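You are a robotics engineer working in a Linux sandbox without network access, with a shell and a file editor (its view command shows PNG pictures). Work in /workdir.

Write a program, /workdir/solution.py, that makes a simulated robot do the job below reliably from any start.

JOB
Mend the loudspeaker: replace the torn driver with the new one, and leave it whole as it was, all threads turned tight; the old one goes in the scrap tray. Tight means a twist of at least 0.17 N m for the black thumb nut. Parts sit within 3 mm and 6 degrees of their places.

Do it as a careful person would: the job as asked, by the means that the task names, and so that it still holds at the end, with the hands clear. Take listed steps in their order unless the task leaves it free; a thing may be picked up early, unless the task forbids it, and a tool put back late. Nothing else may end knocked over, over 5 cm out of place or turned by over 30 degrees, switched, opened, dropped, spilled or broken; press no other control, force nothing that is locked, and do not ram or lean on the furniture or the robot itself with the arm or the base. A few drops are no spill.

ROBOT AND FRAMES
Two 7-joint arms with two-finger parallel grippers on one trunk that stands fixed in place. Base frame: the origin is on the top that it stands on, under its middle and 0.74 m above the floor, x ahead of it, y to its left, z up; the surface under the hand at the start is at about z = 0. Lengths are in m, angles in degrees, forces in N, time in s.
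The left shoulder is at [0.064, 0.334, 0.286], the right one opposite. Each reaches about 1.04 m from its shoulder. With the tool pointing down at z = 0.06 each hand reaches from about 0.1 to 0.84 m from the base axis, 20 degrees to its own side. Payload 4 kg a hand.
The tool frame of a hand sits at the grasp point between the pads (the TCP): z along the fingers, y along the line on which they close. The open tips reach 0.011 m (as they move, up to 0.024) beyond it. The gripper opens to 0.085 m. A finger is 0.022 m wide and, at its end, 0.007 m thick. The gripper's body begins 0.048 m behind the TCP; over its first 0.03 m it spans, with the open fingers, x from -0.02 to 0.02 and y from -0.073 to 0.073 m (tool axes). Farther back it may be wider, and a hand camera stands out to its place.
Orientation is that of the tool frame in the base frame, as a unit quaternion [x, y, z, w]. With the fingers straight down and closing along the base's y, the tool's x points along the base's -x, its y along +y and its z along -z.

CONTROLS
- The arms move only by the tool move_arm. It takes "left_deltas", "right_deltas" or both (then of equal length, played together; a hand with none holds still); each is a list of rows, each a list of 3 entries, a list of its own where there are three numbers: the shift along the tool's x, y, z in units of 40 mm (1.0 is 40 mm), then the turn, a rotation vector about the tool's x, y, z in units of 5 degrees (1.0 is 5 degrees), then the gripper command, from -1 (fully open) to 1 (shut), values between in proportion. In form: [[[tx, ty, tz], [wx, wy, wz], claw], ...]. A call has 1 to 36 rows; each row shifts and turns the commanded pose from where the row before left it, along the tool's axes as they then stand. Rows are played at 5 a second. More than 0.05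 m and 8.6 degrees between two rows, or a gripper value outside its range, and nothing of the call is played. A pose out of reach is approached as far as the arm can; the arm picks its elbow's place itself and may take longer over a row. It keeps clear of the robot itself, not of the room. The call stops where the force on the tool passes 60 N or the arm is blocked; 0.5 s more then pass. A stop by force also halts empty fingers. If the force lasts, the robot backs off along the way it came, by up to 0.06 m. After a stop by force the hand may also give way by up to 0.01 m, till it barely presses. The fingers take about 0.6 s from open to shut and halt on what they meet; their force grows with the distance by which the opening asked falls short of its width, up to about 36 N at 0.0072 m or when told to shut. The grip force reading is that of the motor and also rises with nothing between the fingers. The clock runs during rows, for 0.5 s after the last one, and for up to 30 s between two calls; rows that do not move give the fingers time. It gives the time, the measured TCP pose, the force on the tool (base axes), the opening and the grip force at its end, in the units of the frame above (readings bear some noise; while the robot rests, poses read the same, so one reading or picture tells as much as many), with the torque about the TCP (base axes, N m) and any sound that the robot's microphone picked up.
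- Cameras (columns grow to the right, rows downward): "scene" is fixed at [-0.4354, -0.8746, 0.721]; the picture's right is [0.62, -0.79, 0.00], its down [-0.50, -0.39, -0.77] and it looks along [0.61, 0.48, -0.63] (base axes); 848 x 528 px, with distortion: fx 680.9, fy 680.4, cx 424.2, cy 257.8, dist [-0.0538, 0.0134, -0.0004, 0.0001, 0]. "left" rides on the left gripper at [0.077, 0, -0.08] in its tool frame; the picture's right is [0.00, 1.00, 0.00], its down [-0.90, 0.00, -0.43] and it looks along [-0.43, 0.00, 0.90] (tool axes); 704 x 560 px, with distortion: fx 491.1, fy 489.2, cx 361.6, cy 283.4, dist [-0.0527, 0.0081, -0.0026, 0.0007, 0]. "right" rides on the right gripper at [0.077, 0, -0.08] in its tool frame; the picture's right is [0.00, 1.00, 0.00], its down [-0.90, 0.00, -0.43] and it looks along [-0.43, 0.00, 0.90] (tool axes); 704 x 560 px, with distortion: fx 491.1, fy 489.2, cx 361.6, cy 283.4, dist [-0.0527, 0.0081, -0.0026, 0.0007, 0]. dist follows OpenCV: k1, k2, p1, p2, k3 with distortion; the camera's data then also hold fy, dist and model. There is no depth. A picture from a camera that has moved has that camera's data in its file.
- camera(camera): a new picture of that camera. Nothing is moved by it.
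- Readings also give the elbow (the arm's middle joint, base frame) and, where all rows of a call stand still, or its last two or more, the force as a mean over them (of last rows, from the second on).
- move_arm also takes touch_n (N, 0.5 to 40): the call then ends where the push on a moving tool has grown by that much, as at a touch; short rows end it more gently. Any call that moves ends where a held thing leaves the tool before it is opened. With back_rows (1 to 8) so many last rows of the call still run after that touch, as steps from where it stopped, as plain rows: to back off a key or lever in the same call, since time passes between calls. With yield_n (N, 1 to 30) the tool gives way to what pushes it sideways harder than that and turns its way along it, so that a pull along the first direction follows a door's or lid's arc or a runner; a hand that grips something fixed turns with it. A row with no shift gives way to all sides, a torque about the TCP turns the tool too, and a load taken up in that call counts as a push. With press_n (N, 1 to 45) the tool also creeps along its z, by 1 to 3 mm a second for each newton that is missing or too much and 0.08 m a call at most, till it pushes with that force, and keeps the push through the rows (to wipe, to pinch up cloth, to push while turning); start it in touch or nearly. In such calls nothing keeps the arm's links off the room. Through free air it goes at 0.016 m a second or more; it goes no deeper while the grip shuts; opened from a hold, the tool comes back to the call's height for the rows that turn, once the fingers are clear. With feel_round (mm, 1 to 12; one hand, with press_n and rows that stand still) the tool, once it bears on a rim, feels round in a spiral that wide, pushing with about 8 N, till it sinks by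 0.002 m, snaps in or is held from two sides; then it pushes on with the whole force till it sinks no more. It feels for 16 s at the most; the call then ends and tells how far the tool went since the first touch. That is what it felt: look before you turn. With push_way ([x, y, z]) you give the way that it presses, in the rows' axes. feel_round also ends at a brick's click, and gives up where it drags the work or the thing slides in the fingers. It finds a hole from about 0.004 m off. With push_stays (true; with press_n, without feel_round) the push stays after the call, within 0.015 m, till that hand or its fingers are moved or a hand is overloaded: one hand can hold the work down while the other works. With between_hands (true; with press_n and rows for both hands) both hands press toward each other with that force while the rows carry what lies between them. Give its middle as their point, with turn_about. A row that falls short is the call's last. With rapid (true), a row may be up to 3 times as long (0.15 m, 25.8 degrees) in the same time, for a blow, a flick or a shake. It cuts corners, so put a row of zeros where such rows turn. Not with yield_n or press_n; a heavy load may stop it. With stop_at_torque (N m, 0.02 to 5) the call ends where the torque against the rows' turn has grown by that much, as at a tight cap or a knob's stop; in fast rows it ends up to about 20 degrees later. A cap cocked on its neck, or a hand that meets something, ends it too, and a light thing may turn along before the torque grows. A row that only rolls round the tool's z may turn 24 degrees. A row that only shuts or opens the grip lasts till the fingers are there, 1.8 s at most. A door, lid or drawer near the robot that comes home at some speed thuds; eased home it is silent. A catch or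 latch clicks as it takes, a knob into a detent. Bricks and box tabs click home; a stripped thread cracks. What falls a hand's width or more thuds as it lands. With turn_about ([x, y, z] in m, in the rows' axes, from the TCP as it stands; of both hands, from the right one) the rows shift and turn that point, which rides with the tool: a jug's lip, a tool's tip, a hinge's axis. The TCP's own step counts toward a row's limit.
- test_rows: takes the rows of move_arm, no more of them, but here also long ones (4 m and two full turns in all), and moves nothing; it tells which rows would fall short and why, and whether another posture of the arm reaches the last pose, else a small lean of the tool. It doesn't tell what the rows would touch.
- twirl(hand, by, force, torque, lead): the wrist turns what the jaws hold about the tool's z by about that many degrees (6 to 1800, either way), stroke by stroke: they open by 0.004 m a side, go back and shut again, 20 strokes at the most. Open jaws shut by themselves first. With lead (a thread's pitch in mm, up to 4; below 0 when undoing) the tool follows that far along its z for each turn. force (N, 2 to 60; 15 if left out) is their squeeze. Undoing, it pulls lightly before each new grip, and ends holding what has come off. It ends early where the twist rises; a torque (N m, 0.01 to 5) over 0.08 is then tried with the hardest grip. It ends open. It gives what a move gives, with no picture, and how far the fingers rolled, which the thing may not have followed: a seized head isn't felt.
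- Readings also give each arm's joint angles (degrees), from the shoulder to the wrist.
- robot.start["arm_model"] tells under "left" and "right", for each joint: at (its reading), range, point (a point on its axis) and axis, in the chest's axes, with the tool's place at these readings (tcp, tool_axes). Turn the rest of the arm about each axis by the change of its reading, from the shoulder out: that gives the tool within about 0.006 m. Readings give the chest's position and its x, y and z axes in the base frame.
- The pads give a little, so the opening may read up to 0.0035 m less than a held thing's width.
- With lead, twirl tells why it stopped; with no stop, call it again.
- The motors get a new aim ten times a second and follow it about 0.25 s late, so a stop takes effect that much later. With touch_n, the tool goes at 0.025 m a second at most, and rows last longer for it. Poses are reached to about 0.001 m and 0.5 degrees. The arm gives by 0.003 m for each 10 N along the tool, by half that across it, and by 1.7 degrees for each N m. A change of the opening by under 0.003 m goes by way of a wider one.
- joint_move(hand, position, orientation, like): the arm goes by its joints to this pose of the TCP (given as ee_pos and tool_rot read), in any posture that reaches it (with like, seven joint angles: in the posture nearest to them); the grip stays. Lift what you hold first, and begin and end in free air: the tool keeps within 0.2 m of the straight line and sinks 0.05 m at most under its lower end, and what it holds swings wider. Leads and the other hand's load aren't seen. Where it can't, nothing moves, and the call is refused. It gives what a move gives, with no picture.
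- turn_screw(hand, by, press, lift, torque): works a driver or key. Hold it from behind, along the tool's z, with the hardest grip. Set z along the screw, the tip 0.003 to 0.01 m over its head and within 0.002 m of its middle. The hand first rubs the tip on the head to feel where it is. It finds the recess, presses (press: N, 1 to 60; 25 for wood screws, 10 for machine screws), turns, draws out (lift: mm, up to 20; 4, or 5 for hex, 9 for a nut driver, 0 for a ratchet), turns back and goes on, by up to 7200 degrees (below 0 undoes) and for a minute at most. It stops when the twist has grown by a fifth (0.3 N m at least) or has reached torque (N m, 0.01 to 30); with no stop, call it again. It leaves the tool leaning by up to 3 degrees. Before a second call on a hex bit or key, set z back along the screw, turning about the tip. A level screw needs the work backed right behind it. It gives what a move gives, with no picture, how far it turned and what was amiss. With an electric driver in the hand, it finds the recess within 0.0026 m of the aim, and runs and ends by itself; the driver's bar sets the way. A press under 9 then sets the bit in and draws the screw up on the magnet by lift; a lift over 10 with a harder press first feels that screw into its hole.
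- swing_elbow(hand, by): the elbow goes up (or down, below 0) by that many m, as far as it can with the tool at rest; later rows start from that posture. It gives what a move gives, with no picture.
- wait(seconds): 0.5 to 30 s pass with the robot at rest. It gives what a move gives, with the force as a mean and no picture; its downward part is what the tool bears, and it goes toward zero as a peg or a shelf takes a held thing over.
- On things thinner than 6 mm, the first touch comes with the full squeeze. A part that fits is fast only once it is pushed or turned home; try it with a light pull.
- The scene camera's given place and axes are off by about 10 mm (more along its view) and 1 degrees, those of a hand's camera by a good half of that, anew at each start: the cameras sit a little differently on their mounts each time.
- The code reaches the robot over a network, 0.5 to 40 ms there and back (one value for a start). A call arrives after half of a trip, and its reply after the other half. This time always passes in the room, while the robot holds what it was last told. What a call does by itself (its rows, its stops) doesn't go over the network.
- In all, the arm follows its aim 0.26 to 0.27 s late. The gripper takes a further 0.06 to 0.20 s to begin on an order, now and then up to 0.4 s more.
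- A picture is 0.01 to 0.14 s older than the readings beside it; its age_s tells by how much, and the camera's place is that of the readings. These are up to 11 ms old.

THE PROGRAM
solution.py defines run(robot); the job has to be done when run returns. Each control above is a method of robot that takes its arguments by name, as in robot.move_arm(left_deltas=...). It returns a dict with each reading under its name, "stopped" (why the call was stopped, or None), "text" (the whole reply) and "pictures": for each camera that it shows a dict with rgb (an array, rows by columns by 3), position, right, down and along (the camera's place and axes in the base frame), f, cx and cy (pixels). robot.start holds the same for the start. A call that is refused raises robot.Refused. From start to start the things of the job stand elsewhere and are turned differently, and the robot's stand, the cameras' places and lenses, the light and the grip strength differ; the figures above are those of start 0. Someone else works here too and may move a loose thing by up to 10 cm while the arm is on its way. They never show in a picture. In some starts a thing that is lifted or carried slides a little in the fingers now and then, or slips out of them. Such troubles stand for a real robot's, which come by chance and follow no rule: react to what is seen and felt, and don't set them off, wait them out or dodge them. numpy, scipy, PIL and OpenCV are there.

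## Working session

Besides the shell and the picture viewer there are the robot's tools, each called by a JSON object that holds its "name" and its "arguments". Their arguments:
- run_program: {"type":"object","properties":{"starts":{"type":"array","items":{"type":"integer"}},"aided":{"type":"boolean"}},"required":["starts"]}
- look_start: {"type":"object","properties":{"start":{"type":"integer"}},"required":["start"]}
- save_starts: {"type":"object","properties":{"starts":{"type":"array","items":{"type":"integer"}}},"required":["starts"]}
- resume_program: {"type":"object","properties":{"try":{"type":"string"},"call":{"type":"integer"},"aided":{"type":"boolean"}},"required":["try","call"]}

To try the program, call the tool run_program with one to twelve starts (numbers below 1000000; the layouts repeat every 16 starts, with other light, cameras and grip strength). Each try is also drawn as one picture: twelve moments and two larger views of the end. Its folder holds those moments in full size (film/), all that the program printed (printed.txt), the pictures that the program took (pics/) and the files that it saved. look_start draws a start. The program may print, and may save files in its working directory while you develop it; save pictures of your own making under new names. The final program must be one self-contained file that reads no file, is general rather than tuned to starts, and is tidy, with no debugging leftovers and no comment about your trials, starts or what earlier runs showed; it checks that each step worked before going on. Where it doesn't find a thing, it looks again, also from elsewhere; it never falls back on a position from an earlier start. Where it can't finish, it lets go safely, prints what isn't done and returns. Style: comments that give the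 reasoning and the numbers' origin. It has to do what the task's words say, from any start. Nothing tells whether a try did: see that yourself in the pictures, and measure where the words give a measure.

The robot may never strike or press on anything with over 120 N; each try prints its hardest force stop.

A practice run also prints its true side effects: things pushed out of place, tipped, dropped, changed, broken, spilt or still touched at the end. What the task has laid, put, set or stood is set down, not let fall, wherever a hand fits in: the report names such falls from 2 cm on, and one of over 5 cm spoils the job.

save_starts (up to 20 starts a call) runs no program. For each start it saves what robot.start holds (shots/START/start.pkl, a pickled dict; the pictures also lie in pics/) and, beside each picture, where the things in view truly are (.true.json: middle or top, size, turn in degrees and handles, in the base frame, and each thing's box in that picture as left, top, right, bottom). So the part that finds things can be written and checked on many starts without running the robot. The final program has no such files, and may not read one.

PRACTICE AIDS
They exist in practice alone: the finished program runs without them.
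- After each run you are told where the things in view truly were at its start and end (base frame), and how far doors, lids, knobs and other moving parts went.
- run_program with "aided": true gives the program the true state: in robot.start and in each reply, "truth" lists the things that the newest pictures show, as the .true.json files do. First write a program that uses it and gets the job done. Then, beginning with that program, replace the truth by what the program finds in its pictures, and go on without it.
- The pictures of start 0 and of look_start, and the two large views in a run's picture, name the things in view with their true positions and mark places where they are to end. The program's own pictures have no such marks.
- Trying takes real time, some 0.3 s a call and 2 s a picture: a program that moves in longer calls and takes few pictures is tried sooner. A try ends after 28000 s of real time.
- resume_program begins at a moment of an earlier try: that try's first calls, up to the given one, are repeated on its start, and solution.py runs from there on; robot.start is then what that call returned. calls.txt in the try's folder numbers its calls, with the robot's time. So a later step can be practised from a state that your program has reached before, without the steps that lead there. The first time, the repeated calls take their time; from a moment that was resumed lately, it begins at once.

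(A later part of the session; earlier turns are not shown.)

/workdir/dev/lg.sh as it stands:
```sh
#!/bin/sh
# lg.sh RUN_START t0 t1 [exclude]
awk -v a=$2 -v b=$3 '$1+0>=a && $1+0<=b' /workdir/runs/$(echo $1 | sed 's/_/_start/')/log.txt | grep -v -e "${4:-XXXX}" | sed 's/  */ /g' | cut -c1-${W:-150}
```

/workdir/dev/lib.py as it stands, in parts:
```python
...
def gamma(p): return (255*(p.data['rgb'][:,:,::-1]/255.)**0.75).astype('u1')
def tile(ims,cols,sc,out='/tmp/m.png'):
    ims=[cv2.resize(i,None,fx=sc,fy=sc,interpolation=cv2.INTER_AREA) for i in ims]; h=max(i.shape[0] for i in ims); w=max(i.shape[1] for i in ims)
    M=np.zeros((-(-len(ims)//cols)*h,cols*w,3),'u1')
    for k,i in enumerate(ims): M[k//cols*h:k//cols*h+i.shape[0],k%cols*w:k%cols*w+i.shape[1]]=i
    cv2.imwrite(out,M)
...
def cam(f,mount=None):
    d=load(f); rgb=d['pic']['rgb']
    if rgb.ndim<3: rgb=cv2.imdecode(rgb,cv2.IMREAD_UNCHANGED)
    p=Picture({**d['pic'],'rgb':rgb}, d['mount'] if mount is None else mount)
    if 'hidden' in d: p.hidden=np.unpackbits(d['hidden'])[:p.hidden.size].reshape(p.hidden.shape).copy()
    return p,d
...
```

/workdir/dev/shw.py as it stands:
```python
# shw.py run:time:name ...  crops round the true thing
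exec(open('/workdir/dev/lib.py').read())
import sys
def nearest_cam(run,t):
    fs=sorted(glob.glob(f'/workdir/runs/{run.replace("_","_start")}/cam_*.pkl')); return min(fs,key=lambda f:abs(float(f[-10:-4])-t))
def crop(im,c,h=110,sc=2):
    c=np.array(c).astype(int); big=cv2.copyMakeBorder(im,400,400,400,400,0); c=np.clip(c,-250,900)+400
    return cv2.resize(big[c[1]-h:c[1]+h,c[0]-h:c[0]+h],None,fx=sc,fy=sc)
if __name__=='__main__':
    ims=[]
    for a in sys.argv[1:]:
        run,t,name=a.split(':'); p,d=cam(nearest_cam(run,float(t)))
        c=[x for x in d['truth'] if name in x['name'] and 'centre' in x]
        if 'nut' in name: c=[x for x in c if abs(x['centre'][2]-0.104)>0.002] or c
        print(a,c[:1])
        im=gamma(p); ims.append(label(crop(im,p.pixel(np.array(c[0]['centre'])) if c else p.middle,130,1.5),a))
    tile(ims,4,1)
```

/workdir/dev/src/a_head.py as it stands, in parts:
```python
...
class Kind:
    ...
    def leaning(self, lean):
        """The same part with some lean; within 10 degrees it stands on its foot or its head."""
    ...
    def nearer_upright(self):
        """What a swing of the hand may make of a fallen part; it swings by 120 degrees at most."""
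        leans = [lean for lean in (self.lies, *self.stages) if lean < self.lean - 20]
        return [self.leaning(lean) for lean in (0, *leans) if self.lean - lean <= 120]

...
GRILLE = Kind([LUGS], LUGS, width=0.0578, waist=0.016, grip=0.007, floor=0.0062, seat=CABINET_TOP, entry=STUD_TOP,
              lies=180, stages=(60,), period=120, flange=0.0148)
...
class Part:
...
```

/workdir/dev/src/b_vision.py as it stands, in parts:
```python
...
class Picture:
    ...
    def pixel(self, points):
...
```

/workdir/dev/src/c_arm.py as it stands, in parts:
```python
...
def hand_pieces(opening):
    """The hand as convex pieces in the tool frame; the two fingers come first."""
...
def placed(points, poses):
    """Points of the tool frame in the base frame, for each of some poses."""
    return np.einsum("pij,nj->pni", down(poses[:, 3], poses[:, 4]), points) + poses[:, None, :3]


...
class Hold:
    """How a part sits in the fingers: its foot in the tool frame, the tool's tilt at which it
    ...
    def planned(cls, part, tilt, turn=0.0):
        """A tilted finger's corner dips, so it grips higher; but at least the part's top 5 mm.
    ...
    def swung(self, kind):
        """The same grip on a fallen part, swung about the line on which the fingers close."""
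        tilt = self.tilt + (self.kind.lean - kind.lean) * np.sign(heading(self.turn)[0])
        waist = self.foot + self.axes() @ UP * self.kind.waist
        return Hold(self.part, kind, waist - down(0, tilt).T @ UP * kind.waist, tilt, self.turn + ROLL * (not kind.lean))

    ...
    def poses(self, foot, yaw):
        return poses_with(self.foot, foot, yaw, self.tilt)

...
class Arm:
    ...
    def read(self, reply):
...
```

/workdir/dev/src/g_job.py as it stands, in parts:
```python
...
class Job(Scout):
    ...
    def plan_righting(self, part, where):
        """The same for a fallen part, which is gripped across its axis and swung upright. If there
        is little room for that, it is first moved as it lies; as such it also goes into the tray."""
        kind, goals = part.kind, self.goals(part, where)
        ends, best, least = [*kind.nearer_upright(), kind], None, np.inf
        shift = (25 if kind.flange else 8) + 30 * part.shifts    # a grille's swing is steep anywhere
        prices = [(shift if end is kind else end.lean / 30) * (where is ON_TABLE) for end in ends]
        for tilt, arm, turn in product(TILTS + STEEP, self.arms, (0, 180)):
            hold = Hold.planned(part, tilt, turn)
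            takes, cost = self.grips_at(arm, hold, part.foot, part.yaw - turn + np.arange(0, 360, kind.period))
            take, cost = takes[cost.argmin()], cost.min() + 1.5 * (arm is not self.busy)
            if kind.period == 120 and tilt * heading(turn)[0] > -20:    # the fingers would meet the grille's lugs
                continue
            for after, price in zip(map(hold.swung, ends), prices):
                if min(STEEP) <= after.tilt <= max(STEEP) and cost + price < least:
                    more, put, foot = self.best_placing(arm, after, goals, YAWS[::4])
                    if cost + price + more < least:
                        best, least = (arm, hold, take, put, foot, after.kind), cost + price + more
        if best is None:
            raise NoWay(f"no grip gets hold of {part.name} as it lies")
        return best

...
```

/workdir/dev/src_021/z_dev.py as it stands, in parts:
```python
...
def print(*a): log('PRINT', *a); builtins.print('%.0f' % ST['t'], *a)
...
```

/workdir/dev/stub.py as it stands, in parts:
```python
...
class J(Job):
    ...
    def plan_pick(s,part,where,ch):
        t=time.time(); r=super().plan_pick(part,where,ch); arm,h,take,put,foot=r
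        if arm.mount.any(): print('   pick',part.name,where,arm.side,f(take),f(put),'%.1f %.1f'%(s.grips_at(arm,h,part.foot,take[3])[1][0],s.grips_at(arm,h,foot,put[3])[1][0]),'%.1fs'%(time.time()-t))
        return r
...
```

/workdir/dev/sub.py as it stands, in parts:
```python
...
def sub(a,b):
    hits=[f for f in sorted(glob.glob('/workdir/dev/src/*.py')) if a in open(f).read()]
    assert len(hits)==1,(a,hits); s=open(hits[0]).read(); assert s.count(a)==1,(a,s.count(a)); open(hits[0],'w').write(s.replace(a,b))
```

```bash
cd /workdir; cat > /tmp/t5.py <<'EOF'
exec(open('/workdir/dev/lib.py').read())
p=Part('g',GRILLE.leaning(180),None)
for tilt,turn in ((-48,0),(-42,0),(-54,0),(60,180),(66,180),(72,180)):
    h=Hold.planned(p,tilt,turn); o=[]
    for hh in (h,h.swung(GRILLE.leaning(60)),h.swung(GRILLE.leaning(66))):
        pose=hh.poses(np.zeros(3),0); o.append('t%.0f minz %s'%(hh.tilt,[round(placed(q,pose)[0,:,2].min()*1000,1) for q in hand_pieces(0.0846)[::2]]))
    print(tilt,o)
EOF
python3 /tmp/t5.py; (python3 dev/rig.py n80,d73,d180,r180,r90 0 3 5 9  > /tmp/a.txt 2>&1 &  python3 dev/rig.py n80,d73,d180,r180,r90 11 13 6 > /tmp/b.txt 2>&1; wait); cat /tmp/a.txt /tmp/b.txt
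```

```text
-48 ['t-48 minz [np.float64(10.5), np.float64(35.1), np.float64(4.4)]', 't72 minz [np.float64(23.3), np.float64(32.8), np.float64(7.9)]', 't66 minz [np.float64(25.0), np.float64(38.5), np.float64(20.6)]']
-42 ['t-42 minz [np.float64(11.3), np.float64(39.0), np.float64(18.4)]', 't78 minz [np.float64(23.1), np.float64(26.7), np.float64(-3.2)]', 't72 minz [np.float64(24.6), np.float64(34.1), np.float64(9.2)]']
-54 ['t-54 minz [np.float64(9.8), np.float64(30.9), np.float64(-9.4)]', 't66 minz [np.float64(23.7), np.float64(37.2), np.float64(19.3)]', 't60 minz [np.float64(25.4), np.float64(42.8), np.float64(32.1)]']
60 ['t60 minz [np.float64(9.2), np.float64(26.6), np.float64(15.9)]', 't-60 minz [np.float64(24.2), np.float64(41.6), np.float64(-8.0)]', 't-54 minz [np.float64(26.0), np.float64(47.1), np.float64(6.8)]']
66 ['t66 minz [np.float64(8.8), np.float64(22.3), np.float64(4.4)]', 't-54 minz [np.float64(24.8), np.float64(45.9), np.float64(5.5)]', 't-48 minz [np.float64(26.7), np.float64(51.3), np.float64(20.6)]']
72 ['t72 minz [np.float64(8.4), np.float64(17.9), np.float64(-7.0)]', 't-48 minz [np.float64(25.5), np.float64(50.0), np.float64(19.4)]', 't-42 minz [np.float64(27.5), np.float64(55.2), np.float64(34.6)]']
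0 n80 [ 0.08 -0.79] r t36 c3 -> t-44 c3 lean 0 3s
0 d73 [ 0.15 -0.75] r t-36 c2 -> t37 c2 lean 0 2s
0 d180 [ 0.19 -0.79] r t-36 c3 -> t29 c2 lean 115 | r t-36 c2 -> t37 c2 lean 0 15s
0 r180 [ 0.04 -0.85] r t0 c1 -> t0 c1 lean 180 | r t54 c5 -> t-48 c4 lean 78 21s
0 r90 [ 0.07 -0.81] r t18 c1 -> t-37 c2 lean 35 1s
3 n80 [ 0.31 -0.55] r t-6 c1 -> t-6 c0 lean 80 | r t42 c3 -> t-38 c2 lean 0 8s
3 d73 [-0.05 -0.18] l t12 c2 -> t12 c1 lean 73 | r t-36 c2 -> t37 c2 lean 0 5s
3 d180 [ 0.32 -0.49] r t-42 c3 -> t23 c1 lean 115 | r t36 c2 -> t-37 c2 lean 0 18s
3 r180 [-0.05 -0.19] r t60 c7 -> t-42 c3 lean 78 17s
3 r90 [ 0.05 -0.15] l t12 c3 -> t-43 c3 lean 35 1s
5 n80 [0.01 0.52] none 0s
5 d73 [ 0.26 -0.02] r t30 c1 -> t-43 c3 lean 0 3s
5 d180 [ 0.21 -0.03] l t0 c1 -> t0 c1 lean 180 | l t42 c3 -> t-23 c1 lean 115 | l t36 c3 -> t-37 c2 lean 0 36s
5 r180 [ 0.18 -0.04] l t0 c1 -> t0 c1 lean 180 | l t60 c7 -> t-42 c3 lean 78 26s
5 r90 [ 0.17 -0.1 ] l t18 c2 -> t-37 c3 lean 35 2s
9 n80 [ 0.1  -0.19] l t12 c3 -> t12 c1 lean 80 | r t-30 c2 -> t50 c4 lean 0 4s
9 d73 [0.22 0.07] r t24 c1 -> t-49 c3 lean 0 3s
9 d180 [0.23 0.06] r t36 c3 -> t-29 c2 lean 115 | r t24 c1 -> t-49 c3 lean 0 20s
9 r180 [ 0.07 -0.16] r t-42 c4 -> t60 c7 lean 78 16s
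9 r90 [ 0.23 -0.01] l t-30 c2 -> t25 c1 lean 35 1s
11 n80 [ 0.25 -0.02] r t-6 c2 -> t-6 c1 lean 80 | r t36 c3 -> t-44 c3 lean 0 6s
11 d73 [ 0.19 -0.47] r t24 c8 -> t-49 c4 lean 0 0s
11 d180 [-0.05 -0.56] r t-36 c3 -> t29 c2 lean 115 | r t30 c2 -> t-43 c3 lean 0 11s
11 r180 [ 0.2  -0.45] r t54 c5 -> t-48 c4 lean 78 12s
11 r90 [ 0.01 -0.56] r t-24 c1 -> t31 c2 lean 35 1s
13 n80 [ 0.28 -0.56] l t42 c4 -> t-38 c2 lean 0 1s
13 d73 [ 0.65 -0.45] r t36 c2 -> t-37 c2 lean 0 3s
13 d180 [ 0.29 -0.41] r t-36 c3 -> t29 c1 lean 115 | r t-30 c2 -> t43 c3 lean 0 14s
13 r180 [ 0.31 -0.52] r t-6 c1 -> t-6 c1 lean 180 | r t-48 c4 -> t54 c5 lean 78 24s
13 r90 [ 0.37 -0.59] r t30 c1 -> t-25 c1 lean 35 2s
6 n80 [ 0.36 -0.61] r t6 c2 -> t6 c0 lean 80 | r t36 c3 -> t-44 c3 lean 0 5s
6 d73 [-0.07 -0.18] r t18 c5 -> t18 c1 lean 73 | r t-30 c1 -> t43 c3 lean 0 4s
6 d180 [ 0.43 -0.51] r t-36 c3 -> t29 c1 lean 115 | r t-30 c1 -> t43 c3 lean 0 17s
6 r180 [ 0.55 -0.28] r t0 c1 -> t0 c1 lean 180 | r t-48 c4 -> t54 c4 lean 78 27s
6 r90 [ 0.07 -0.17] r t-24 c5 -> t31 c2 lean 35 1s
```

```bash
cd /workdir; cat > /tmp/ed.py <<'EOF'
exec(open('/workdir/dev/sub.py').read())
sub("""        ends, best, least = [*kind.nearer_upright(), kind], None, np.inf
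""", """        ends, best, least = [*kind.nearer_upright(), kind], None, 80    # which allows a few shifts
""")
EOF
python3 /tmp/ed.py; sed -i 's/arm,h,take,put,foot=r$/arm,h,take,put,foot,_=r/' dev/stub.py; (python3 dev/stub.py 0 0 1 2 3 4 5 6 7 > /tmp/a.txt 2>&1 &  python3 dev/stub.py 0 8 9 10 11 12 13 14 15 > /tmp/b.txt 2>&1; wait); cat /tmp/a.txt /tmp/b.txt | grep -e layout -e sim -e Trying -e refuse -e Error -e "Not done" | tr '\n' ' '; sed -n '1,/^def sightings/p' dev/src/b_vision.py
```

```text
layout 0   sim 1404 cpu 9 layout 1   sim 1429 cpu 13 layout 2   sim 1408 cpu 13 layout 3   sim 1399 cpu 14 layout 4   sim 1354 cpu 14 layout 5   sim 1329 cpu 13 layout 6   sim 1378 cpu 13 layout 7   sim 1393 cpu 13 layout 8   sim 1346 cpu 11 layout 9   sim 1382 cpu 14 layout 10   sim 1399 cpu 13 layout 11   sim 1453 cpu 14 layout 12   sim 1389 cpu 13 layout 13   sim 1373 cpu 14 layout 14   sim 1414 cpu 12 layout 15   sim 1387 cpu 13 # ---------------------------------------------------------------- pictures

class Picture:
    """A picture with its camera. mount is the correction of a hand camera's seat: a shift
    and a rotation vector (radians) in the camera's axes."""

    def __init__(self, data, mount=np.zeros(6)):
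        self.data = data
        self.size = np.array(data["rgb"].shape[1::-1])
        self.focal = np.array([data["f"], data.get("fy", data["f"])])
        self.middle = np.array([data["cx"], data["cy"]])
        self.dist = np.array(data.get("dist", np.zeros(5)), float)
        self.hidden = np.zeros(data["rgb"].shape[:2], np.uint8)
        self.remount(mount)

    def remount(self, mount):
        given = Rotation.from_matrix(np.c_[self.data["right"], self.data["down"], self.data["along"]])
        self.place = np.array(self.data["position"]) + given.apply(mount[:3])
        self.axes = (given * Rotation.from_rotvec(mount[3:])).as_matrix()

    def ideal(self, points):
        """Where points would show without the lens's distortion, in focal lengths."""
        seen = (points - self.place) @ self.axes
        return seen[..., :2] / np.maximum(seen[..., 2:], 0.005)

    def pixel(self, points):
        x, y = np.moveaxis(self.ideal(points), -1, 0)
        k1, k2, p1, p2, k3 = self.dist
        r = np.minimum(x * x + y * y, 2)
        gain = 1 + r * (k1 + r * (k2 + r * k3))
        return self.middle + self.focal * np.stack(
            [x * gain + 2 * p1 * x * y + p2 * (r + 2 * x * x),
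             y * gain + p1 * (r + 2 * y * y) + 2 * p2 * x * y], -1)

    def rays(self, pixels):
        matrix = np.r_[np.c_[np.diag(self.focal), self.middle], [UP]]
        ideal = cv2.undistortPoints(np.reshape(pixels, (-1, 1, 2)), matrix, self.dist)[:, 0]
        return np.c_[ideal, np.ones(len(ideal))] @ self.axes.T

    def sample(self, image, points, outside=0.0):
        """The image's values where points show, and outside where they are not in view."""
        pixels = np.rint(self.pixel(points))
        inside = ((pixels >= 3) & (pixels < self.size - 3)).all(-1)
        column, row = np.moveaxis(np.clip(pixels, 0, self.size - 1).astype(int), -1, 0)
        return np.where(inside & (self.hidden[row, column] == 0), image[row, column], outside)

    def shows(self, points):
        return self.sample(self.hidden, points, 1) == 0

    def cover(self, pieces):
        """The pixels taken up by convex pieces, with a seam of 3 px for blur."""
        mask = np.zeros_like(self.hidden)
        for piece in pieces:
            ahead = piece[(piece - self.place) @ self.axes[:, 2] > 0.01]
            if len(ahead):
                corners = np.clip(self.pixel(ahead), -5000, 5000).astype(np.int32)
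                cv2.fillConvexPoly(mask, cv2.convexHull(corners), 1)
        return cv2.dilate(mask, np.ones((7, 7), np.uint8))

    @cached_property
    def layers(self):
        """Ratios of colours, which shade and exposure leave alone, and the brightness. Blur
        shifts an edge in a ratio, but not in light and ruddy, which share a smooth scale."""
        r, g, b = cv2.split(cv2.GaussianBlur(self.data["rgb"].astype(np.float32), (0, 0), 0.8))
        grey = (r + g + b) / 3
        scale = cv2.GaussianBlur(grey, (0, 0), 8) + 10
        warm, red = (r - b) / (r + b + 20), (r - g) / (r + g + 20)
        return {"warm": warm, "red": red, "grey": grey,
                "wood": warm - 3 * np.maximum(red - 0.5 * warm - 0.04, 0),    # warm, but not red
                "light": grey / scale, "ruddy": (r - 1.3 * g) / scale}

    # Under any of the lights, (warm, red) is about (0.35, 0.14) for the cabinet's wood,
    # (0.5, 0.08) for the new cone and (0.58, 0.53) for tray and ring; greys stay under 0.15.
    @cached_property
    def wood(self):
        warm, red = self.layers["warm"], self.layers["red"]
        return (warm > 0.2) & (red > 0.27 * warm) & (red < 0.62 * warm)

    @cached_property
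    def yellow(self):
        return (self.layers["warm"] > 0.33) & (self.layers["red"] < 0.29 * self.layers["warm"])

    @cached_property
    def red(self):
        return self.layers["red"] > 0.33

    def darkness(self, span):
        """How much darker a pixel is than what lies round it, for spots under span px."""
        grey = self.layers["grey"]
        return 1 - grey / (2 + cv2.morphologyEx(grey, cv2.MORPH_CLOSE, np.ones((span, span), np.uint8)))

    @cached_property
    def dots(self):
        """The middles of all small, dark, roundish spots."""
        _, _, stats, middles = cv2.connectedComponentsWithStats((self.darkness(23) > 0.35).astype(np.uint8))
        area = stats[:, cv2.CC_STAT_AREA]
        box = stats[:, cv2.CC_STAT_WIDTH] * stats[:, cv2.CC_STAT_HEIGHT]
        return middles[(area > 8) & (area < 350) & (area > 0.6 * box)]

    @cached_property
    def smooth(self):
        """Pixels without pattern or edge: the table has neither, floor and print have."""
        rough = cv2.GaussianBlur(np.abs(cv2.Laplacian(self.layers["light"], -1, ksize=3)), (0, 0), 2)
        return rough < max(0.05, 2 * np.percentile(rough, 20))

    @cached_property
    def tone(self):
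        return cv2.GaussianBlur(self.layers["warm"], (0, 0), 2)

    def table(self, tone):
        """Pixels of bare table, whose warmth in this camera is tone. Paper, wall and robot
        are warmer by about 0.06; shadows take away less than half of the light."""
        mask = self.smooth & (np.abs(self.tone - tone) < 0.032) & (self.hidden == 0)
        if not mask.any():
            return mask
        shade = self.layers["grey"] / np.median(self.layers["grey"][mask])
        return mask & (shade > 0.55) & (shade < 1.5)


def table_tone(pictures, probes):
    """The table's warmth, from probes most of which lie on it. It is the bluest thing there."""
    values = np.concatenate([p.sample(np.where(p.smooth & (p.layers["grey"] > 45), p.tone, np.nan),
                                      probes, np.nan) for p in pictures])
    values = values[values < 0.15]
    if len(values) < 20:
        return None
    return np.median(values[np.abs(values - np.percentile(values, 20)) < 0.025])


def silhouette(picture, piece):
    """A convex piece's rim as the camera sees it: its corners, those that follow them, and
    the outward normals in the picture."""
    ideal = picture.ideal(piece)
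    first = cv2.convexHull(ideal.astype(np.float32), returnPoints=False)[:, 0]
    second = np.roll(first, -1)
    along = ideal[second] - ideal[first]
    return first, second, along[:, ::-1] * (1, -1) / (length(along)[:, None] + 1e-12)


def rim_points(picture, outline, axes, foot):
    """Points on an outline, 4 px apart, in the thing's frame, with their normals."""
    placed = [piece @ axes.T + foot for piece in outline.pieces]
    rims = [silhouette(picture, piece) for piece in placed]
    points, normals = [], []
    for own, (first, second, normal) in list(enumerate(rims))[outline.faint:]:
        ideal = picture.ideal(placed[own])
        run = np.r_[0, np.cumsum(length(ideal[second] - ideal[first]) * picture.focal[0] + 1e-9)]
        marks = np.arange(0, run[-1], max(4, run[-1] / 400))
        side = np.searchsorted(run, marks, "right") - 1
        part = ((marks - run[side]) / np.diff(run)[side])[:, None]
        local = outline.pieces[own][first[side]] * (1 - part) + outline.pieces[own][second[side]] * part
        seen = picture.ideal(local @ axes.T + foot)
        keep = np.ones(len(local), bool)
        for other, (corners, _, outward) in enumerate(rims):
            if other != own:
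                beyond = ((seen[:, None] - picture.ideal(placed[other][corners])) * outward).sum(-1)
                beyond = beyond.max(1) * picture.focal[0]
                keep &= beyond < -1 if outline.window else beyond > 1
        points.append(local[keep])
        normals.append(normal[side][keep])
    return np.concatenate(points), np.concatenate(normals)


def edge_offsets(picture, outline, pixels, normals, reach):
    """How far out along each normal the picture has its edge (px); nan where it has none."""
    if not len(pixels):
        return np.zeros(0)
    steps = np.arange(-reach - 3, reach + 3.1, 0.5)
    lines = (pixels[:, None] + normals[:, None] * steps[:, None]).astype(np.float32)
    values = cv2.remap(picture.layers[outline.layer], lines[..., 0], lines[..., 1],
                       cv2.INTER_LINEAR, borderMode=cv2.BORDER_REPLICATE)
    fall = -2 * ndimage.gaussian_filter1d(values, 1.5, axis=1, order=1)
    fall = outline.sign * fall if outline.sign else np.abs(fall)
    peak = (fall >= np.roll(fall, 1, 1)) & (fall >= np.roll(fall, -1, 1)) & (np.abs(steps) <= reach)
    # Of two edges the nearer one is liked better. Grain alone stays under 0.015 a pixel.
    merit = np.where(peak & (fall > 0.018), fall * (1 - 0.4 * (steps / reach) ** 2), 0)
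    best = np.clip(merit.argmax(1), 1, len(steps) - 2)
    before, at, after = (fall[np.arange(len(best)), best + k] for k in (-1, 0, 1))
    offsets = steps[best] + 0.25 * (before - after) / np.minimum(before - 2 * at + after, -1e-9)
    return np.where(merit.max(1) > 0, offsets, np.nan)


FITS = 0.65    # a part's outlines have a share of about 0.95 on it, and under 0.5 elsewhere


def fit(pictures, outlines, place, guess, leeway, reach=14):
    """Lay outlines onto the edges of some pictures. place(values) gives the thing's axes and
    foot; the values stay within about leeway of guess. Returns them and the share of an
    outline's visible points that lie on an edge (0 if hardly any are visible), as a mean."""
    guess, leeway = np.array(guess, float), np.array(leeway, float)
    scaled, units = np.zeros(len(guess)), np.eye(len(guess))

    def measure(span):
        (axes, foot), *nudged = (place(guess + (scaled + nudge) * leeway) for nudge in (0, *(0.01 * units)))
        for picture, outline in product(pictures, outlines):
            points, normals = rim_points(picture, outline, axes, foot)
            visible = picture.shows(points @ axes.T + foot)
            points, normals = points[visible], normals[visible]
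            pixels = picture.pixel(points @ axes.T + foot)
            slope = [((picture.pixel(points @ a.T + f) - pixels) * normals).sum(1) / 0.01 for a, f in nudged]
            yield np.transpose(slope), edge_offsets(picture, outline, pixels, normals, span)

    for span in (reach, reach, reach / 2, 4, 3):
        slope, offsets = map(np.concatenate, zip(*measure(span)))
        slope, offsets = slope[~np.isnan(offsets)], offsets[~np.isnan(offsets)]
        step = np.zeros(len(guess))
        for scale in np.geomspace(span, span / 4, 5):    # points far off the rest fade out
            weight = 1 / (1 + ((offsets - slope @ step) / scale) ** 2) ** 2
            step = np.linalg.solve((slope.T * weight) @ slope + units, (slope.T * weight) @ offsets - scaled)
        scaled = scaled + step
    shares = [np.mean(np.abs(offsets) < 1.5) if len(offsets) > 5 else 0.0 for _, offsets in measure(3)]
    return guess + scaled * leeway, np.mean(shares)


def upright_at(z):
    """place() for an upright thing with its foot at height z; the values are x, y, and if
    wanted the yaw and a rise."""
    return lambda values: (spin(sum(values[2:3])), np.array([*values[:2], z + sum(values[3:])]))


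def match_dots(picture, axes, foot, reach):
    """Find the grille's holes within reach of where a pose has them. Returns the grille's
    shift and turn in that pose's frame, and the matched DOTS with their pixels; or None."""
    if len(picture.dots) < 30:
        return None
    eye, rays = (picture.place - foot) @ axes, picture.rays(picture.dots) @ axes
    spots = (eye + rays * (GRILLE.height - eye[2]) / rays[:, 2:])[:, :2]
    tree, best = cKDTree(spots), None
    pattern = np.c_[DOTS[:, :2], np.ones(len(DOTS))]
    crowded = tree.query_ball_point(spots, 4.6 * DOT_STEP, return_length=True) >= 30
    # Any hole may pass for the middle one, so the true middle must get its chance to outdo it.
    for middle in spots[crowded & (length(spots) < reach + 4 * DOT_STEP)]:
        # Round the middle hole lies a hexagon, which gives the scale and the turn.
        gaps, nearest = tree.query(middle, 7)
        six = np.exp(6j * np.radians(bearing(spots[nearest[1:]] - middle))).sum()
        turn, scale = np.degrees(np.angle(six)) / 6 - 30, gaps[1:].mean() / DOT_STEP
        turn = wrap(turn, 60)
        if not 0.8 < scale < 1.2:
            continue
        mapping = np.r_[scale * spin(turn)[:2, :2].T, [middle]]
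        for count in (19, 37, 61, 61):
            gaps, nearest = tree.query(pattern[:count] @ mapping)
            hit = np.flatnonzero(gaps < 0.0011)
            if len(hit) < 10:
                break
            mapping = np.linalg.lstsq(pattern[hit], spots[nearest[hit]], rcond=None)[0]
        if len(hit) >= (34 if best is None else len(best[2]) + 1):
            best = middle, turn, DOTS[hit], picture.dots[nearest[hit]]
    return best if best is not None and length(best[0]) < reach else None


def fit_dots(picture, place, guess, leeway, points, pixels):
    def errors(scaled):
        axes, foot = place(guess + scaled * leeway)
        return np.r_[(picture.pixel(points @ axes.T + foot) - pixels).ravel(), scaled]
    return guess + least_squares(errors, np.zeros(len(guess)), loss="soft_l1").x * leeway


def peaks(grid, rich, size, least):
    """The places of a grid, size apart and the best first, at which rich is over least."""
    found = []
    while rich.max() > least and len(found) < 12:
        apart = length(grid - grid[rich.argmax()])
        found.append(grid[(apart < 0.7 * size) & (rich > 0.9 * rich.max())].mean(0))
        rich = rich * (apart >= size)
    return found


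def seeds(picture, image, z, size, near, reach, least, allowed=lambda points: True):
    """Places within reach of near where a patch of that size at height z is rich in image."""
    line = np.arange(-reach - size, reach + size, size / 6)
    grid = block(near[0] + line, near[1] + line, z)
    rich = ndimage.uniform_filter(picture.sample(image, grid).reshape(len(line), -1), 5).ravel()
    rich *= (length(grid[:, :2] - near[:2]) < reach) * allowed(grid)
    return [spot[:2] for spot in peaks(grid, rich, size, least)]


def beside(picture, outline, axes, foot, distance):
    """Points that show that far outside an outline (inside, if distance is below 0)."""
    points, normals = rim_points(picture, outline, axes, foot)
    keep = slice(None, None, max(1, len(points) // 40))
    return points[keep] @ axes.T + foot + distance * normals[keep] @ picture.axes[:, :2].T


def find_boxes(picture, outline, colour, table, near, reach, period):
    """Cabinets or trays within reach of near, as (score, (x, y, yaw)), the best first. The
    colour must fill the outline, and round it must be table: that rules out the leaflet's
    drawings and the wooden table next door. period is the shape's symmetry."""
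    found = []
    shifts = block(*[np.arange(-0.06, 0.061, 0.006)] * 2, 0)[:, None]
    around = table.astype(np.float32) - colour
    for seed in seeds(picture, colour, 0.7 * outline.pieces[0][:, 2].max(), 0.1, near, reach, 0.25):
        best = (0, None)
        seam = max(0.011, 9 * length(picture.place - np.r_[seed, 0]) / picture.focal[0])
        for yaw in range(0, period, 10):
            inner, outer = (beside(picture, outline, spin(yaw), np.r_[seed, 0], d) for d in (-0.007, seam))
            score = (np.maximum(picture.sample(around, outer + shifts, 0.3).mean(1), 0)
                     * picture.sample(colour, inner + shifts, 0.3).mean(1))
            if score.max() > best[0]:
                best = score.max(), np.r_[seed + shifts[score.argmax(), 0, :2], yaw]
        if best[0] > 0.2:
            found.append(best)
    found.sort(key=lambda item: -item[0])
    return [(score, pose) for k, (score, pose) in enumerate(found)
            if all(length(pose[:2] - other[:2]) > 0.12 for _, other in found[:k])]


def yellow_cones(picture, table, near, reach):
    """Feet of what may be the new driver; unlike those in the leaflet it has table round it."""
    return [np.r_[spot, 0] for spot in seeds(picture, picture.yellow, 0.032, 0.036, near, reach, 0.3)
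            if picture.sample(table, circle(0.055, 0, spot), 0.5).mean() > 0.3]


def fit_part(picture, kind, foot, yaw=0.0, reach=14):
    """The foot and yaw of a part close to foot and yaw, and how well it fits there (to 1)."""
    if kind is GRILLE:
        match = match_dots(picture, spin(yaw), foot, reach * 0.0006)
        if match is None:
            return foot, yaw, 0.0
        guess = np.r_[foot[:2] + spin(yaw)[:2, :2] @ match[0], yaw + match[1]]
        values = fit_dots(picture, upright_at(foot[2]), guess, np.array([0.01, 0.01, 10]), *match[2:])
        # The holes repeat every 60 degrees and the lugs every 120: see which way these lie.
        turns = (0, -60 * np.sign(match[1] or 1))
        lugs = [fit([picture], [LUGS], upright_at(foot[2]), values + (0, 0, turn), (1e-5, 1e-5, 0.01), 4)[1]
                for turn in turns]
        return np.r_[values[:2], foot[2]], values[2] + turns[int(lugs[1] > lugs[0] + 0.08)], 1.0
    values, share = fit([picture], kind.outlines, upright_at(foot[2]), np.r_[foot[:2], yaw],
                        (0.01, 0.01, 20 if kind.period > 5 else 1e-6), reach)
    return np.r_[values[:2], foot[2]], values[2], share


def sightings(pictures, images, size, spot):
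```

```bash
cd /workdir; for s in 176 178 180 190; do echo == $s; grep -e INJECT -e Trying -e "find_part the grille" -e "examine" runs/021_start$s/log.txt | sed 's/  */ /g' | awk '$1>700' | cut -c1-130 | awk '/examine False/{n++; if (n<=3) print; next} {n=0; print}' | head -24; done; cat dev/gri.py
```

```text
== 176
1005.9 INJECT DROP the grille lean 96.09142887866764 [ 260.4 -759.4 70.1]
1036.5 examine True [ 250.3 -731.4 0. ] | err [-0.4 -2.1 0. ] yaw 52.0 tilt 180
1036.5 find_part the grille lean 180 yaw 321 [ 251. -730.9 0. ] | err [ 0.3 -1.6 0. ] yaw 52.0 tilt 180
1116.9 examine True [ 201.5 -791.7 0. ] | err [-0.8 -0.8 0. ] yaw 11.0 tilt 180
1116.9 find_part the grille lean 180 yaw 160 [ 202. -793. 0.] | err [-0.2 -2. 0. ] yaw 11.0 tilt 180
1212.8 examine True [ 292. -772.9 0. ] | err [3.2 0.2 0. ] yaw -58.0 tilt 180
1212.8 find_part the grille lean 0 yaw 2 [ 287.9 -774.7 20.8] | err [-0.9 -1.6 20.8] yaw -58.0 tilt 180
1241.1 PRINT Trying to extra 4: the fingers shut to 0.000 on the grille
1270.0 examine False [ 278.4 -772. 0. ]
1366.8 examine False [ 59. -983.2 0. ]
1430.2 examine False [ 502.5 -984.8 0. ]
2351.3 PRINT Trying to extra 4: the grille is not to be seen
2388.7 examine False [ 278.7 -776. 0. ]
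2486.3 examine False [ 56. -984.7 0. ]
2550.2 examine False [ 504.1 -983.2 0. ]
2744.6 examine True [ 322.4 -772. 0. ]
2744.6 find_part the grille lean 180 yaw -25 [ 279.6 -772.7 0. ]
2813.1 examine True [ 290.2 -764.9 0. ] | err [-4.7 0.7 0. ] yaw -75.0 tilt 180
2813.1 find_part the grille lean 180 yaw -46 [ 294.5 -766.7 0. ] | err [-0.4 -1.1 0. ] yaw -75.0 tilt 180
2903.0 examine True [ 270.9 -769.6 0. ] | err [ 2.6 -1.4 0. ] yaw 110.0 tilt 180
2903.0 find_part the grille lean 180 yaw 20 [ 268.8 -769.3 0. ] | err [ 0.4 -1.2 0. ] yaw 110.0 tilt 180
2991.4 examine True [ 280.4 -781.3 0. ] | err [ 0.9 -2.1 0. ] yaw -16.0 tilt 180
2991.4 find_part the grille lean 180 yaw 14 [ 278.9 -781.5 0. ] | err [-0.6 -2.3 0. ] yaw -16.0 tilt 180
3068.0 examine False [ 289.2 -755.5 0. ] | err [-2.6 -1.4 0. ] yaw -58.0 tilt 180
== 178
 981.5 INJECT DROP the grille lean 114.09793200193116 [ 400.9 -599.5 68.7]
1021.5 examine False [ 371.8 -570.4 0. ]
1068.0 examine False [ 350.6 -572.2 0. ]
1128.7 examine False [ 716.2 -531.6 0. ]
2039.2 examine True [ 361.2 -522.8 0. ]
2039.2 find_part the grille lean 180 yaw 363 [ 373.6 -572.3 0. ]
2138.7 examine True [ 493.3 -586.7 0. ] | err [ 0.1 -3.6 0. ] yaw -91.0 tilt 180
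2138.7 find_part the grille lean 180 yaw 59 [ 491.3 -584.2 0. ] | err [-1.9 -1. 0. ] yaw -91.0 tilt 180
2206.4 examine True [ 438.7 -617.3 0. ]
2206.4 find_part the grille lean 180 yaw 78 [ 439.2 -619.8 0. ]
2294.4 examine True [ 494.1 -576.1 0. ] | err [-2.1 -5.1 0. ] yaw -90.0 tilt 180
2294.4 find_part the grille lean 180 yaw 59 [ 494.5 -571.9 0. ] | err [-1.7 -0.9 0. ] yaw -90.0 tilt 180
2365.4 examine True [ 440.4 -619.6 0. ]
2365.4 find_part the grille lean 180 yaw 80 [ 441. -619.7 0. ]
2391.5 PRINT Trying to extra 4: it left the fingers
2436.5 examine True [ 429. -622.2 0. ] | err [-7.6 -4.5 0. ] yaw -69.0 tilt 180
2436.5 find_part the grille lean 180 yaw 80 [ 435. -618.2 0. ] | err [-1.6 -0.5 0. ] yaw -69.0 tilt 180
2549.1 examine True [ 591.3 -508.7 0. ] | err [-4.2 -2.4 0. ] yaw -111.0 tilt 180
2549.1 find_part the grille lean 180 yaw 39 [ 594.3 -506.7 0. ] | err [-1.3 -0.4 0. ] yaw -111.0 tilt 180
2633.5 examine True [ 438.1 -621.1 0. ] | err [-3.9 -1.2 0. ] yaw -130.0 tilt 180
2633.5 find_part the grille lean 180 yaw 19 [ 440.2 -620.5 0. ] | err [-1.8 -0.5 0. ] yaw -130.0 tilt 180
2731.6 examine True [ 621.6 -453.9 0. ] | err [-3.4 -1.8 0. ] yaw -103.0 tilt 180
2731.6 find_part the grille lean 180 yaw 47 [ 623.2 -453.1 0. ] | err [-1.7 -1. 0. ] yaw -103.0 tilt 180
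2816.2 examine True [ 439.7 -624.4 0. ] | err [-2.3 -4.5 0. ] yaw -130.0 tilt 180
== 180
1030.6 INJECT DROP the grille lean 95.8400080289382 [ -21.6 -161.7 71.5]
1067.8 examine True [ -9.2 -123.7 0. ] | err [-2.3 4.6 0. ] yaw 155.0 tilt 180
1067.8 find_part the grille lean 180 yaw 184 [ -7.5 -127.6 0. ] | err [-0.6 0.7 0. ] yaw 155.0 tilt 180
1124.6 PRINT Trying to extra 4: it left the fingers
1176.2 examine True [ 547.2 -583.1 0. ] | err [-17.9 20. 0. ] yaw -13.0 tilt 180
1176.2 find_part the grille lean 180 yaw 138 [ 564. -603.4 0. ] | err [-1. -0.3 0. ] yaw -13.0 tilt 180
1288.1 examine True [ 409.2 -593.2 0. ] | err [-1. 2. 0.] yaw 132.0 tilt 180
1288.1 find_part the grille lean 180 yaw 281 [ 409. -594.9 0. ] | err [-1.2 0.2 0. ] yaw 132.0 tilt 180
1357.6 examine True [ 420.4 -599.6 0. ] | err [-0.7 0.4 0. ] yaw 168.0 tilt 180
1357.6 find_part the grille lean 180 yaw 78 [ 420.2 -600.1 0. ] | err [-0.9 -0.1 0. ] yaw 168.0 tilt 180
1440.2 examine True [ 421. -589.1 0. ] | err [-0.3 0.7 0. ] yaw 4.0 tilt 180
1440.2 find_part the grille lean 180 yaw -86 [ 420.9 -591. 0. ] | err [-0.5 -1.2 0. ] yaw 4.0 tilt 180
1521.7 examine True [ 418.4 -595.9 0. ] | err [-1.4 3.3 0. ] yaw 51.0 tilt 180
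1521.7 find_part the grille lean 180 yaw 79 [ 419.4 -599.3 0. ] | err [-0.4 -0.1 0. ] yaw 51.0 tilt 180
1617.4 examine True [ 549.9 -499.9 0. ] | err [-1.5 4. 0. ] yaw -9.0 tilt 180
1617.4 find_part the grille lean 180 yaw 21 [ 550.1 -505.1 0. ] | err [-1.3 -1.1 0. ] yaw -9.0 tilt 180
1650.8 PRINT Trying to extra 4: it left the fingers
1698.7 examine True [ 544.7 -504.8 0. ] | err [-3.6 -1.9 0. ] yaw -8.0 tilt 180
1698.7 find_part the grille lean 180 yaw 22 [ 546.8 -503.3 0. ] | err [-1.4 -0.4 0. ] yaw -8.0 tilt 180
1784.6 examine True [ 419.1 -600.2 0. ]
1784.6 find_part the grille lean 180 yaw 21 [ 419.8 -600.3 0. ]
1880.1 examine True [ 529.2 -529.8 0. ] | err [0.3 1.2 0. ] yaw -12.0 tilt 180
1880.1 find_part the grille lean 180 yaw 17 [ 527.7 -531.6 0. ] | err [-1.2 -0.6 0. ] yaw -12.0 tilt 180
1906.9 PRINT Trying to extra 4: the fingers shut to 0.000 on the grille
== 190
 906.5 PRINT Trying to put the grille on the table: it left the fingers
 942.8 examine True [ 42.7 -83.7 0. ] | err [ 0.5 -4.8 0. ] yaw -31.0 tilt 0
 942.8 find_part the grille lean 0 yaw -31 [ 42.7 -78.7 0. ] | err [0.4 0.2 0. ] yaw -31.0 tilt 0
 986.1 PRINT Trying to extra 4: stopped in row 21 (left hand): the arm was blocked (upper arm on something outside); the commanded
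1037.4 INJECT DROP the grille lean 107.9623723936587 [ 440.1 -600.1 72.8]
1091.5 examine True [ 450.4 -594.4 0. ] | err [-1.2 1.2 0. ] yaw 36.0 tilt 180
1091.5 find_part the grille lean 180 yaw 67 [ 453. -595.3 0. ] | err [1.4 0.2 0. ] yaw 36.0 tilt 180
1170.3 examine True [ 588. -469.8 0. ] | err [-0.9 -0.9 0. ] yaw 7.0 tilt 180
1170.3 find_part the grille lean 180 yaw 38 [ 589.8 -468.7 0. ] | err [0.9 0.2 0. ] yaw 7.0 tilt 180
1254.3 examine False [ 609.2 -465.2 0. ] | err [0.2 3.6 0. ] yaw 0.0 tilt 180
1329.4 examine False [ 444.9 -805.8 0. ] | err [-164.1 -337. 0. ] yaw 0.0 tilt 180
1382.4 examine False [ 561.5 -689.3 0. ] | err [ -47.5 -220.5 0. ] yaw 0.0 tilt 180
2574.5 PRINT Trying to extra 4: the grille is not to be seen
2621.6 examine False [ 609.2 -465.2 0. ] | err [0.2 3.6 0. ] yaw 0.0 tilt 180
2680.8 examine False [ 603.9 -646.9 0. ] | err [ -5.1 -178.1 0. ] yaw 0.0 tilt 180
2733.0 examine False [ 704.5 -540.9 0. ] | err [ 95.5 -72.1 0. ] yaw 0.0 tilt 180
3895.5 PRINT Trying to extra 4: the grille is not to be seen
3936.0 examine False [ 609.2 -465.2 0. ] | err [0.2 3.6 0. ] yaw 0.0 tilt 180
4004.9 examine False [ 444.9 -805.8 0. ] | err [-164.1 -337. 0. ] yaw 0.0 tilt 180
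4054.9 examine False [ 757.5 -487.9 0. ] | err [148.5 -19.1 0. ] yaw 0.0 tilt 180
 if self.examine(part, spot):
 File "solution.py", line 1548, in examine
# replay likely/examine for grille or ring: gri.py run name t0 t1
exec(open('/workdir/dev/shw.py').read().split("if __name__")[0])
class S(Scout):
    def __init__(s): pass
    def view(s,*a):
        p,c=s.q.pop(0); return type('A',(),dict(tone=c['tone']))(),p
s=S(); a,name,t0,t1=sys.argv[1:5]; t0,t1=float(t0),float(t1)
d0=f'/workdir/runs/{a.replace("_","_start")}'; fs=sorted(glob.glob(d0+'/cam_*.pkl')); ts=np.array([float(f[-10:-4]) for f in fs])
d=load(d0+'/state_99.pkl'); b=s.bench=Bench(d['bench']['open_spots']); b.__dict__.update(d['bench']); b.empty=np.unpackbits(d['empty'])[:b.empty.size].reshape(b.empty.shape)>0
for p,v in zip(b.parts,d['parts']): p.mounted,p.foot,p.yaw,p.undone=v
part={'grille':b.grille,'ring':b.ring}[name]; part.handled=True; part.lose(None); b.refresh(); ims=[]
for l in open(d0+'/log.txt'):
    w=l.split()
    if len(w)<2 or w[1] not in('likely','examine') or not t0<=float(w[0])<=t1: continue
    k=np.abs(ts-float(w[0])).argmin(); t=time.time(); p,c=cam(fs[k]); x=[x for x in c['truth'] if name in x['name'] and 'centre' in x]
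    if w[1]=='likely':
        r=s.likely(p,p.table(c['tone'] or cam(fs[k+1])[1]['tone']),part,p.place,0.4)
        print(w[0],[('%.2f'%v)+'*'*bool(x and length(q[:2]-x[0]['centre'][:2])<0.03) for v,q in sorted(r,key=lambda l:-l[0])[:5]],'%.1fs'%(time.time()-t))
    else:
        spot=np.array(re.findall(r'-?[\d.]+',l.split('[')[1].split(']')[0]),float)/1000
        s.q=[cam(f) for f in fs[k-2:k+1]]; pics=[p for p,_ in s.q]; r=s.examine(part,spot)
        print(w[0],'examine',r,spot,r and (part.foot*1000,round(part.yaw),part.kind.lean),x and (x[0]['centre'],x[0]['yaw'],x[0]['tilt']),'%.1fs'%(time.time()-t))
        if r:
            for p in pics: ims.append(crop(draw(gamma(p),p,[part.kind.body],spin(part.yaw),part.foot),p.pixel(part.foot+UP*0.02),130,1.5))
        part.lose(None); part.kind=part.kind.upright
if ims: tile(ims[:12],3,1)
```

```bash
cd /workdir; for a in "176 1265 1271" "178 1015 1070" "190 1250 1255" "176 3060 3070"; do set -- $a; W=170 sh dev/lg.sh 021_$1 $2 $3 drive | grep -e fallen -e examine; done; cat dev/shw.py | head -20; cat > /tmp/t6.py <<'EOF'
exec(open('/workdir/dev/shw.py').read().split("if __name__")[0])
ims=[]
for run,t,spot in (('176',1270,(0.2784,-0.772)),('178',1021.5,(0.3718,-0.5704)),('190',1254.3,(0.609,-0.465))):
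    fs=sorted(glob.glob(f'/workdir/runs/021_start{run}/cam_*.pkl')); ts=np.array([float(f[-10:-4]) for f in fs]); k=np.abs(ts-t).argmin()
    for f in fs[k-2:k+1]:
        p,c=cam(f); ims.append(crop(gamma(p),p.pixel(np.r_[spot,0.02]),150,1.3))
tile(ims,3,1)
EOF
python3 /tmp/t6.py
```

```text
1270.0 fallen [ 274.5 -775.9 21.2] ['0.62 l180 z-0', '0.54 l0 z21']
1270.0 fallen [ 288.9 -786.2 73.1] ['0.35 l131 z13', '0.31 l70 z8']
1270.0 examine False [ 278.4 -772. 0. ]
1021.5 fallen [ 377.2 -591. 129. ] ['0.52 l51 z103', '0.41 l77 z111']
1021.5 fallen [ 372.7 -572.4 19.9] ['0.64 l180 z1', '0.63 l0 z17']
1021.5 examine False [ 371.8 -570.4 0. ]
1068.0 fallen [ 308.4 -614.9 131.5] ['0.61 l78 z108', '0.56 l98 z119']
1068.0 fallen [ 368.8 -590.8 129.4] ['0.33 l105 z79', '0.33 l47 z124']
1068.0 examine False [ 350.6 -572.2 0. ]
1254.3 fallen [ 609.2 -467.4 19.4] ['0.63 l180 z0', '0.59 l0 z18']
1254.3 fallen [ 604.8 -458.1 60.9] ['0.46 l180 z4', '0.40 l105 z7']
1254.3 examine False [ 609.2 -465.2 0. ] | err [0.2 3.6 0. ] yaw 0.0 tilt 180
3068.0 fallen [ 289.4 -758.6 20.4] ['0.62 l180 z0', '0.57 l0 z18']
3068.0 fallen [ 279.1 -773.5 64.6] ['0.40 l166 z4', '0.38 l137 z-8']
3068.0 examine False [ 289.2 -755.5 0. ] | err [-2.6 -1.4 0. ] yaw -58.0 tilt 180
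# shw.py run:time:name ...  crops round the true thing
exec(open('/workdir/dev/lib.py').read())
import sys
def nearest_cam(run,t):
    fs=sorted(glob.glob(f'/workdir/runs/{run.replace("_","_start")}/cam_*.pkl')); return min(fs,key=lambda f:abs(float(f[-10:-4])-t))
def crop(im,c,h=110,sc=2):
    c=np.array(c).astype(int); big=cv2.copyMakeBorder(im,400,400,400,400,0); c=np.clip(c,-250,900)+400
    return cv2.resize(big[c[1]-h:c[1]+h,c[0]-h:c[0]+h],None,fx=sc,fy=sc)
if __name__=='__main__':
    ims=[]
    for a in sys.argv[1:]:
        run,t,name=a.split(':'); p,d=cam(nearest_cam(run,float(t)))
        c=[x for x in d['truth'] if name in x['name'] and 'centre' in x]
        if 'nut' in name: c=[x for x in c if abs(x['centre'][2]-0.104)>0.002] or c
        print(a,c[:1])
        im=gamma(p); ims.append(label(crop(im,p.pixel(np.array(c[0]['centre'])) if c else p.middle,130,1.5),a))
    tile(ims,4,1)
```

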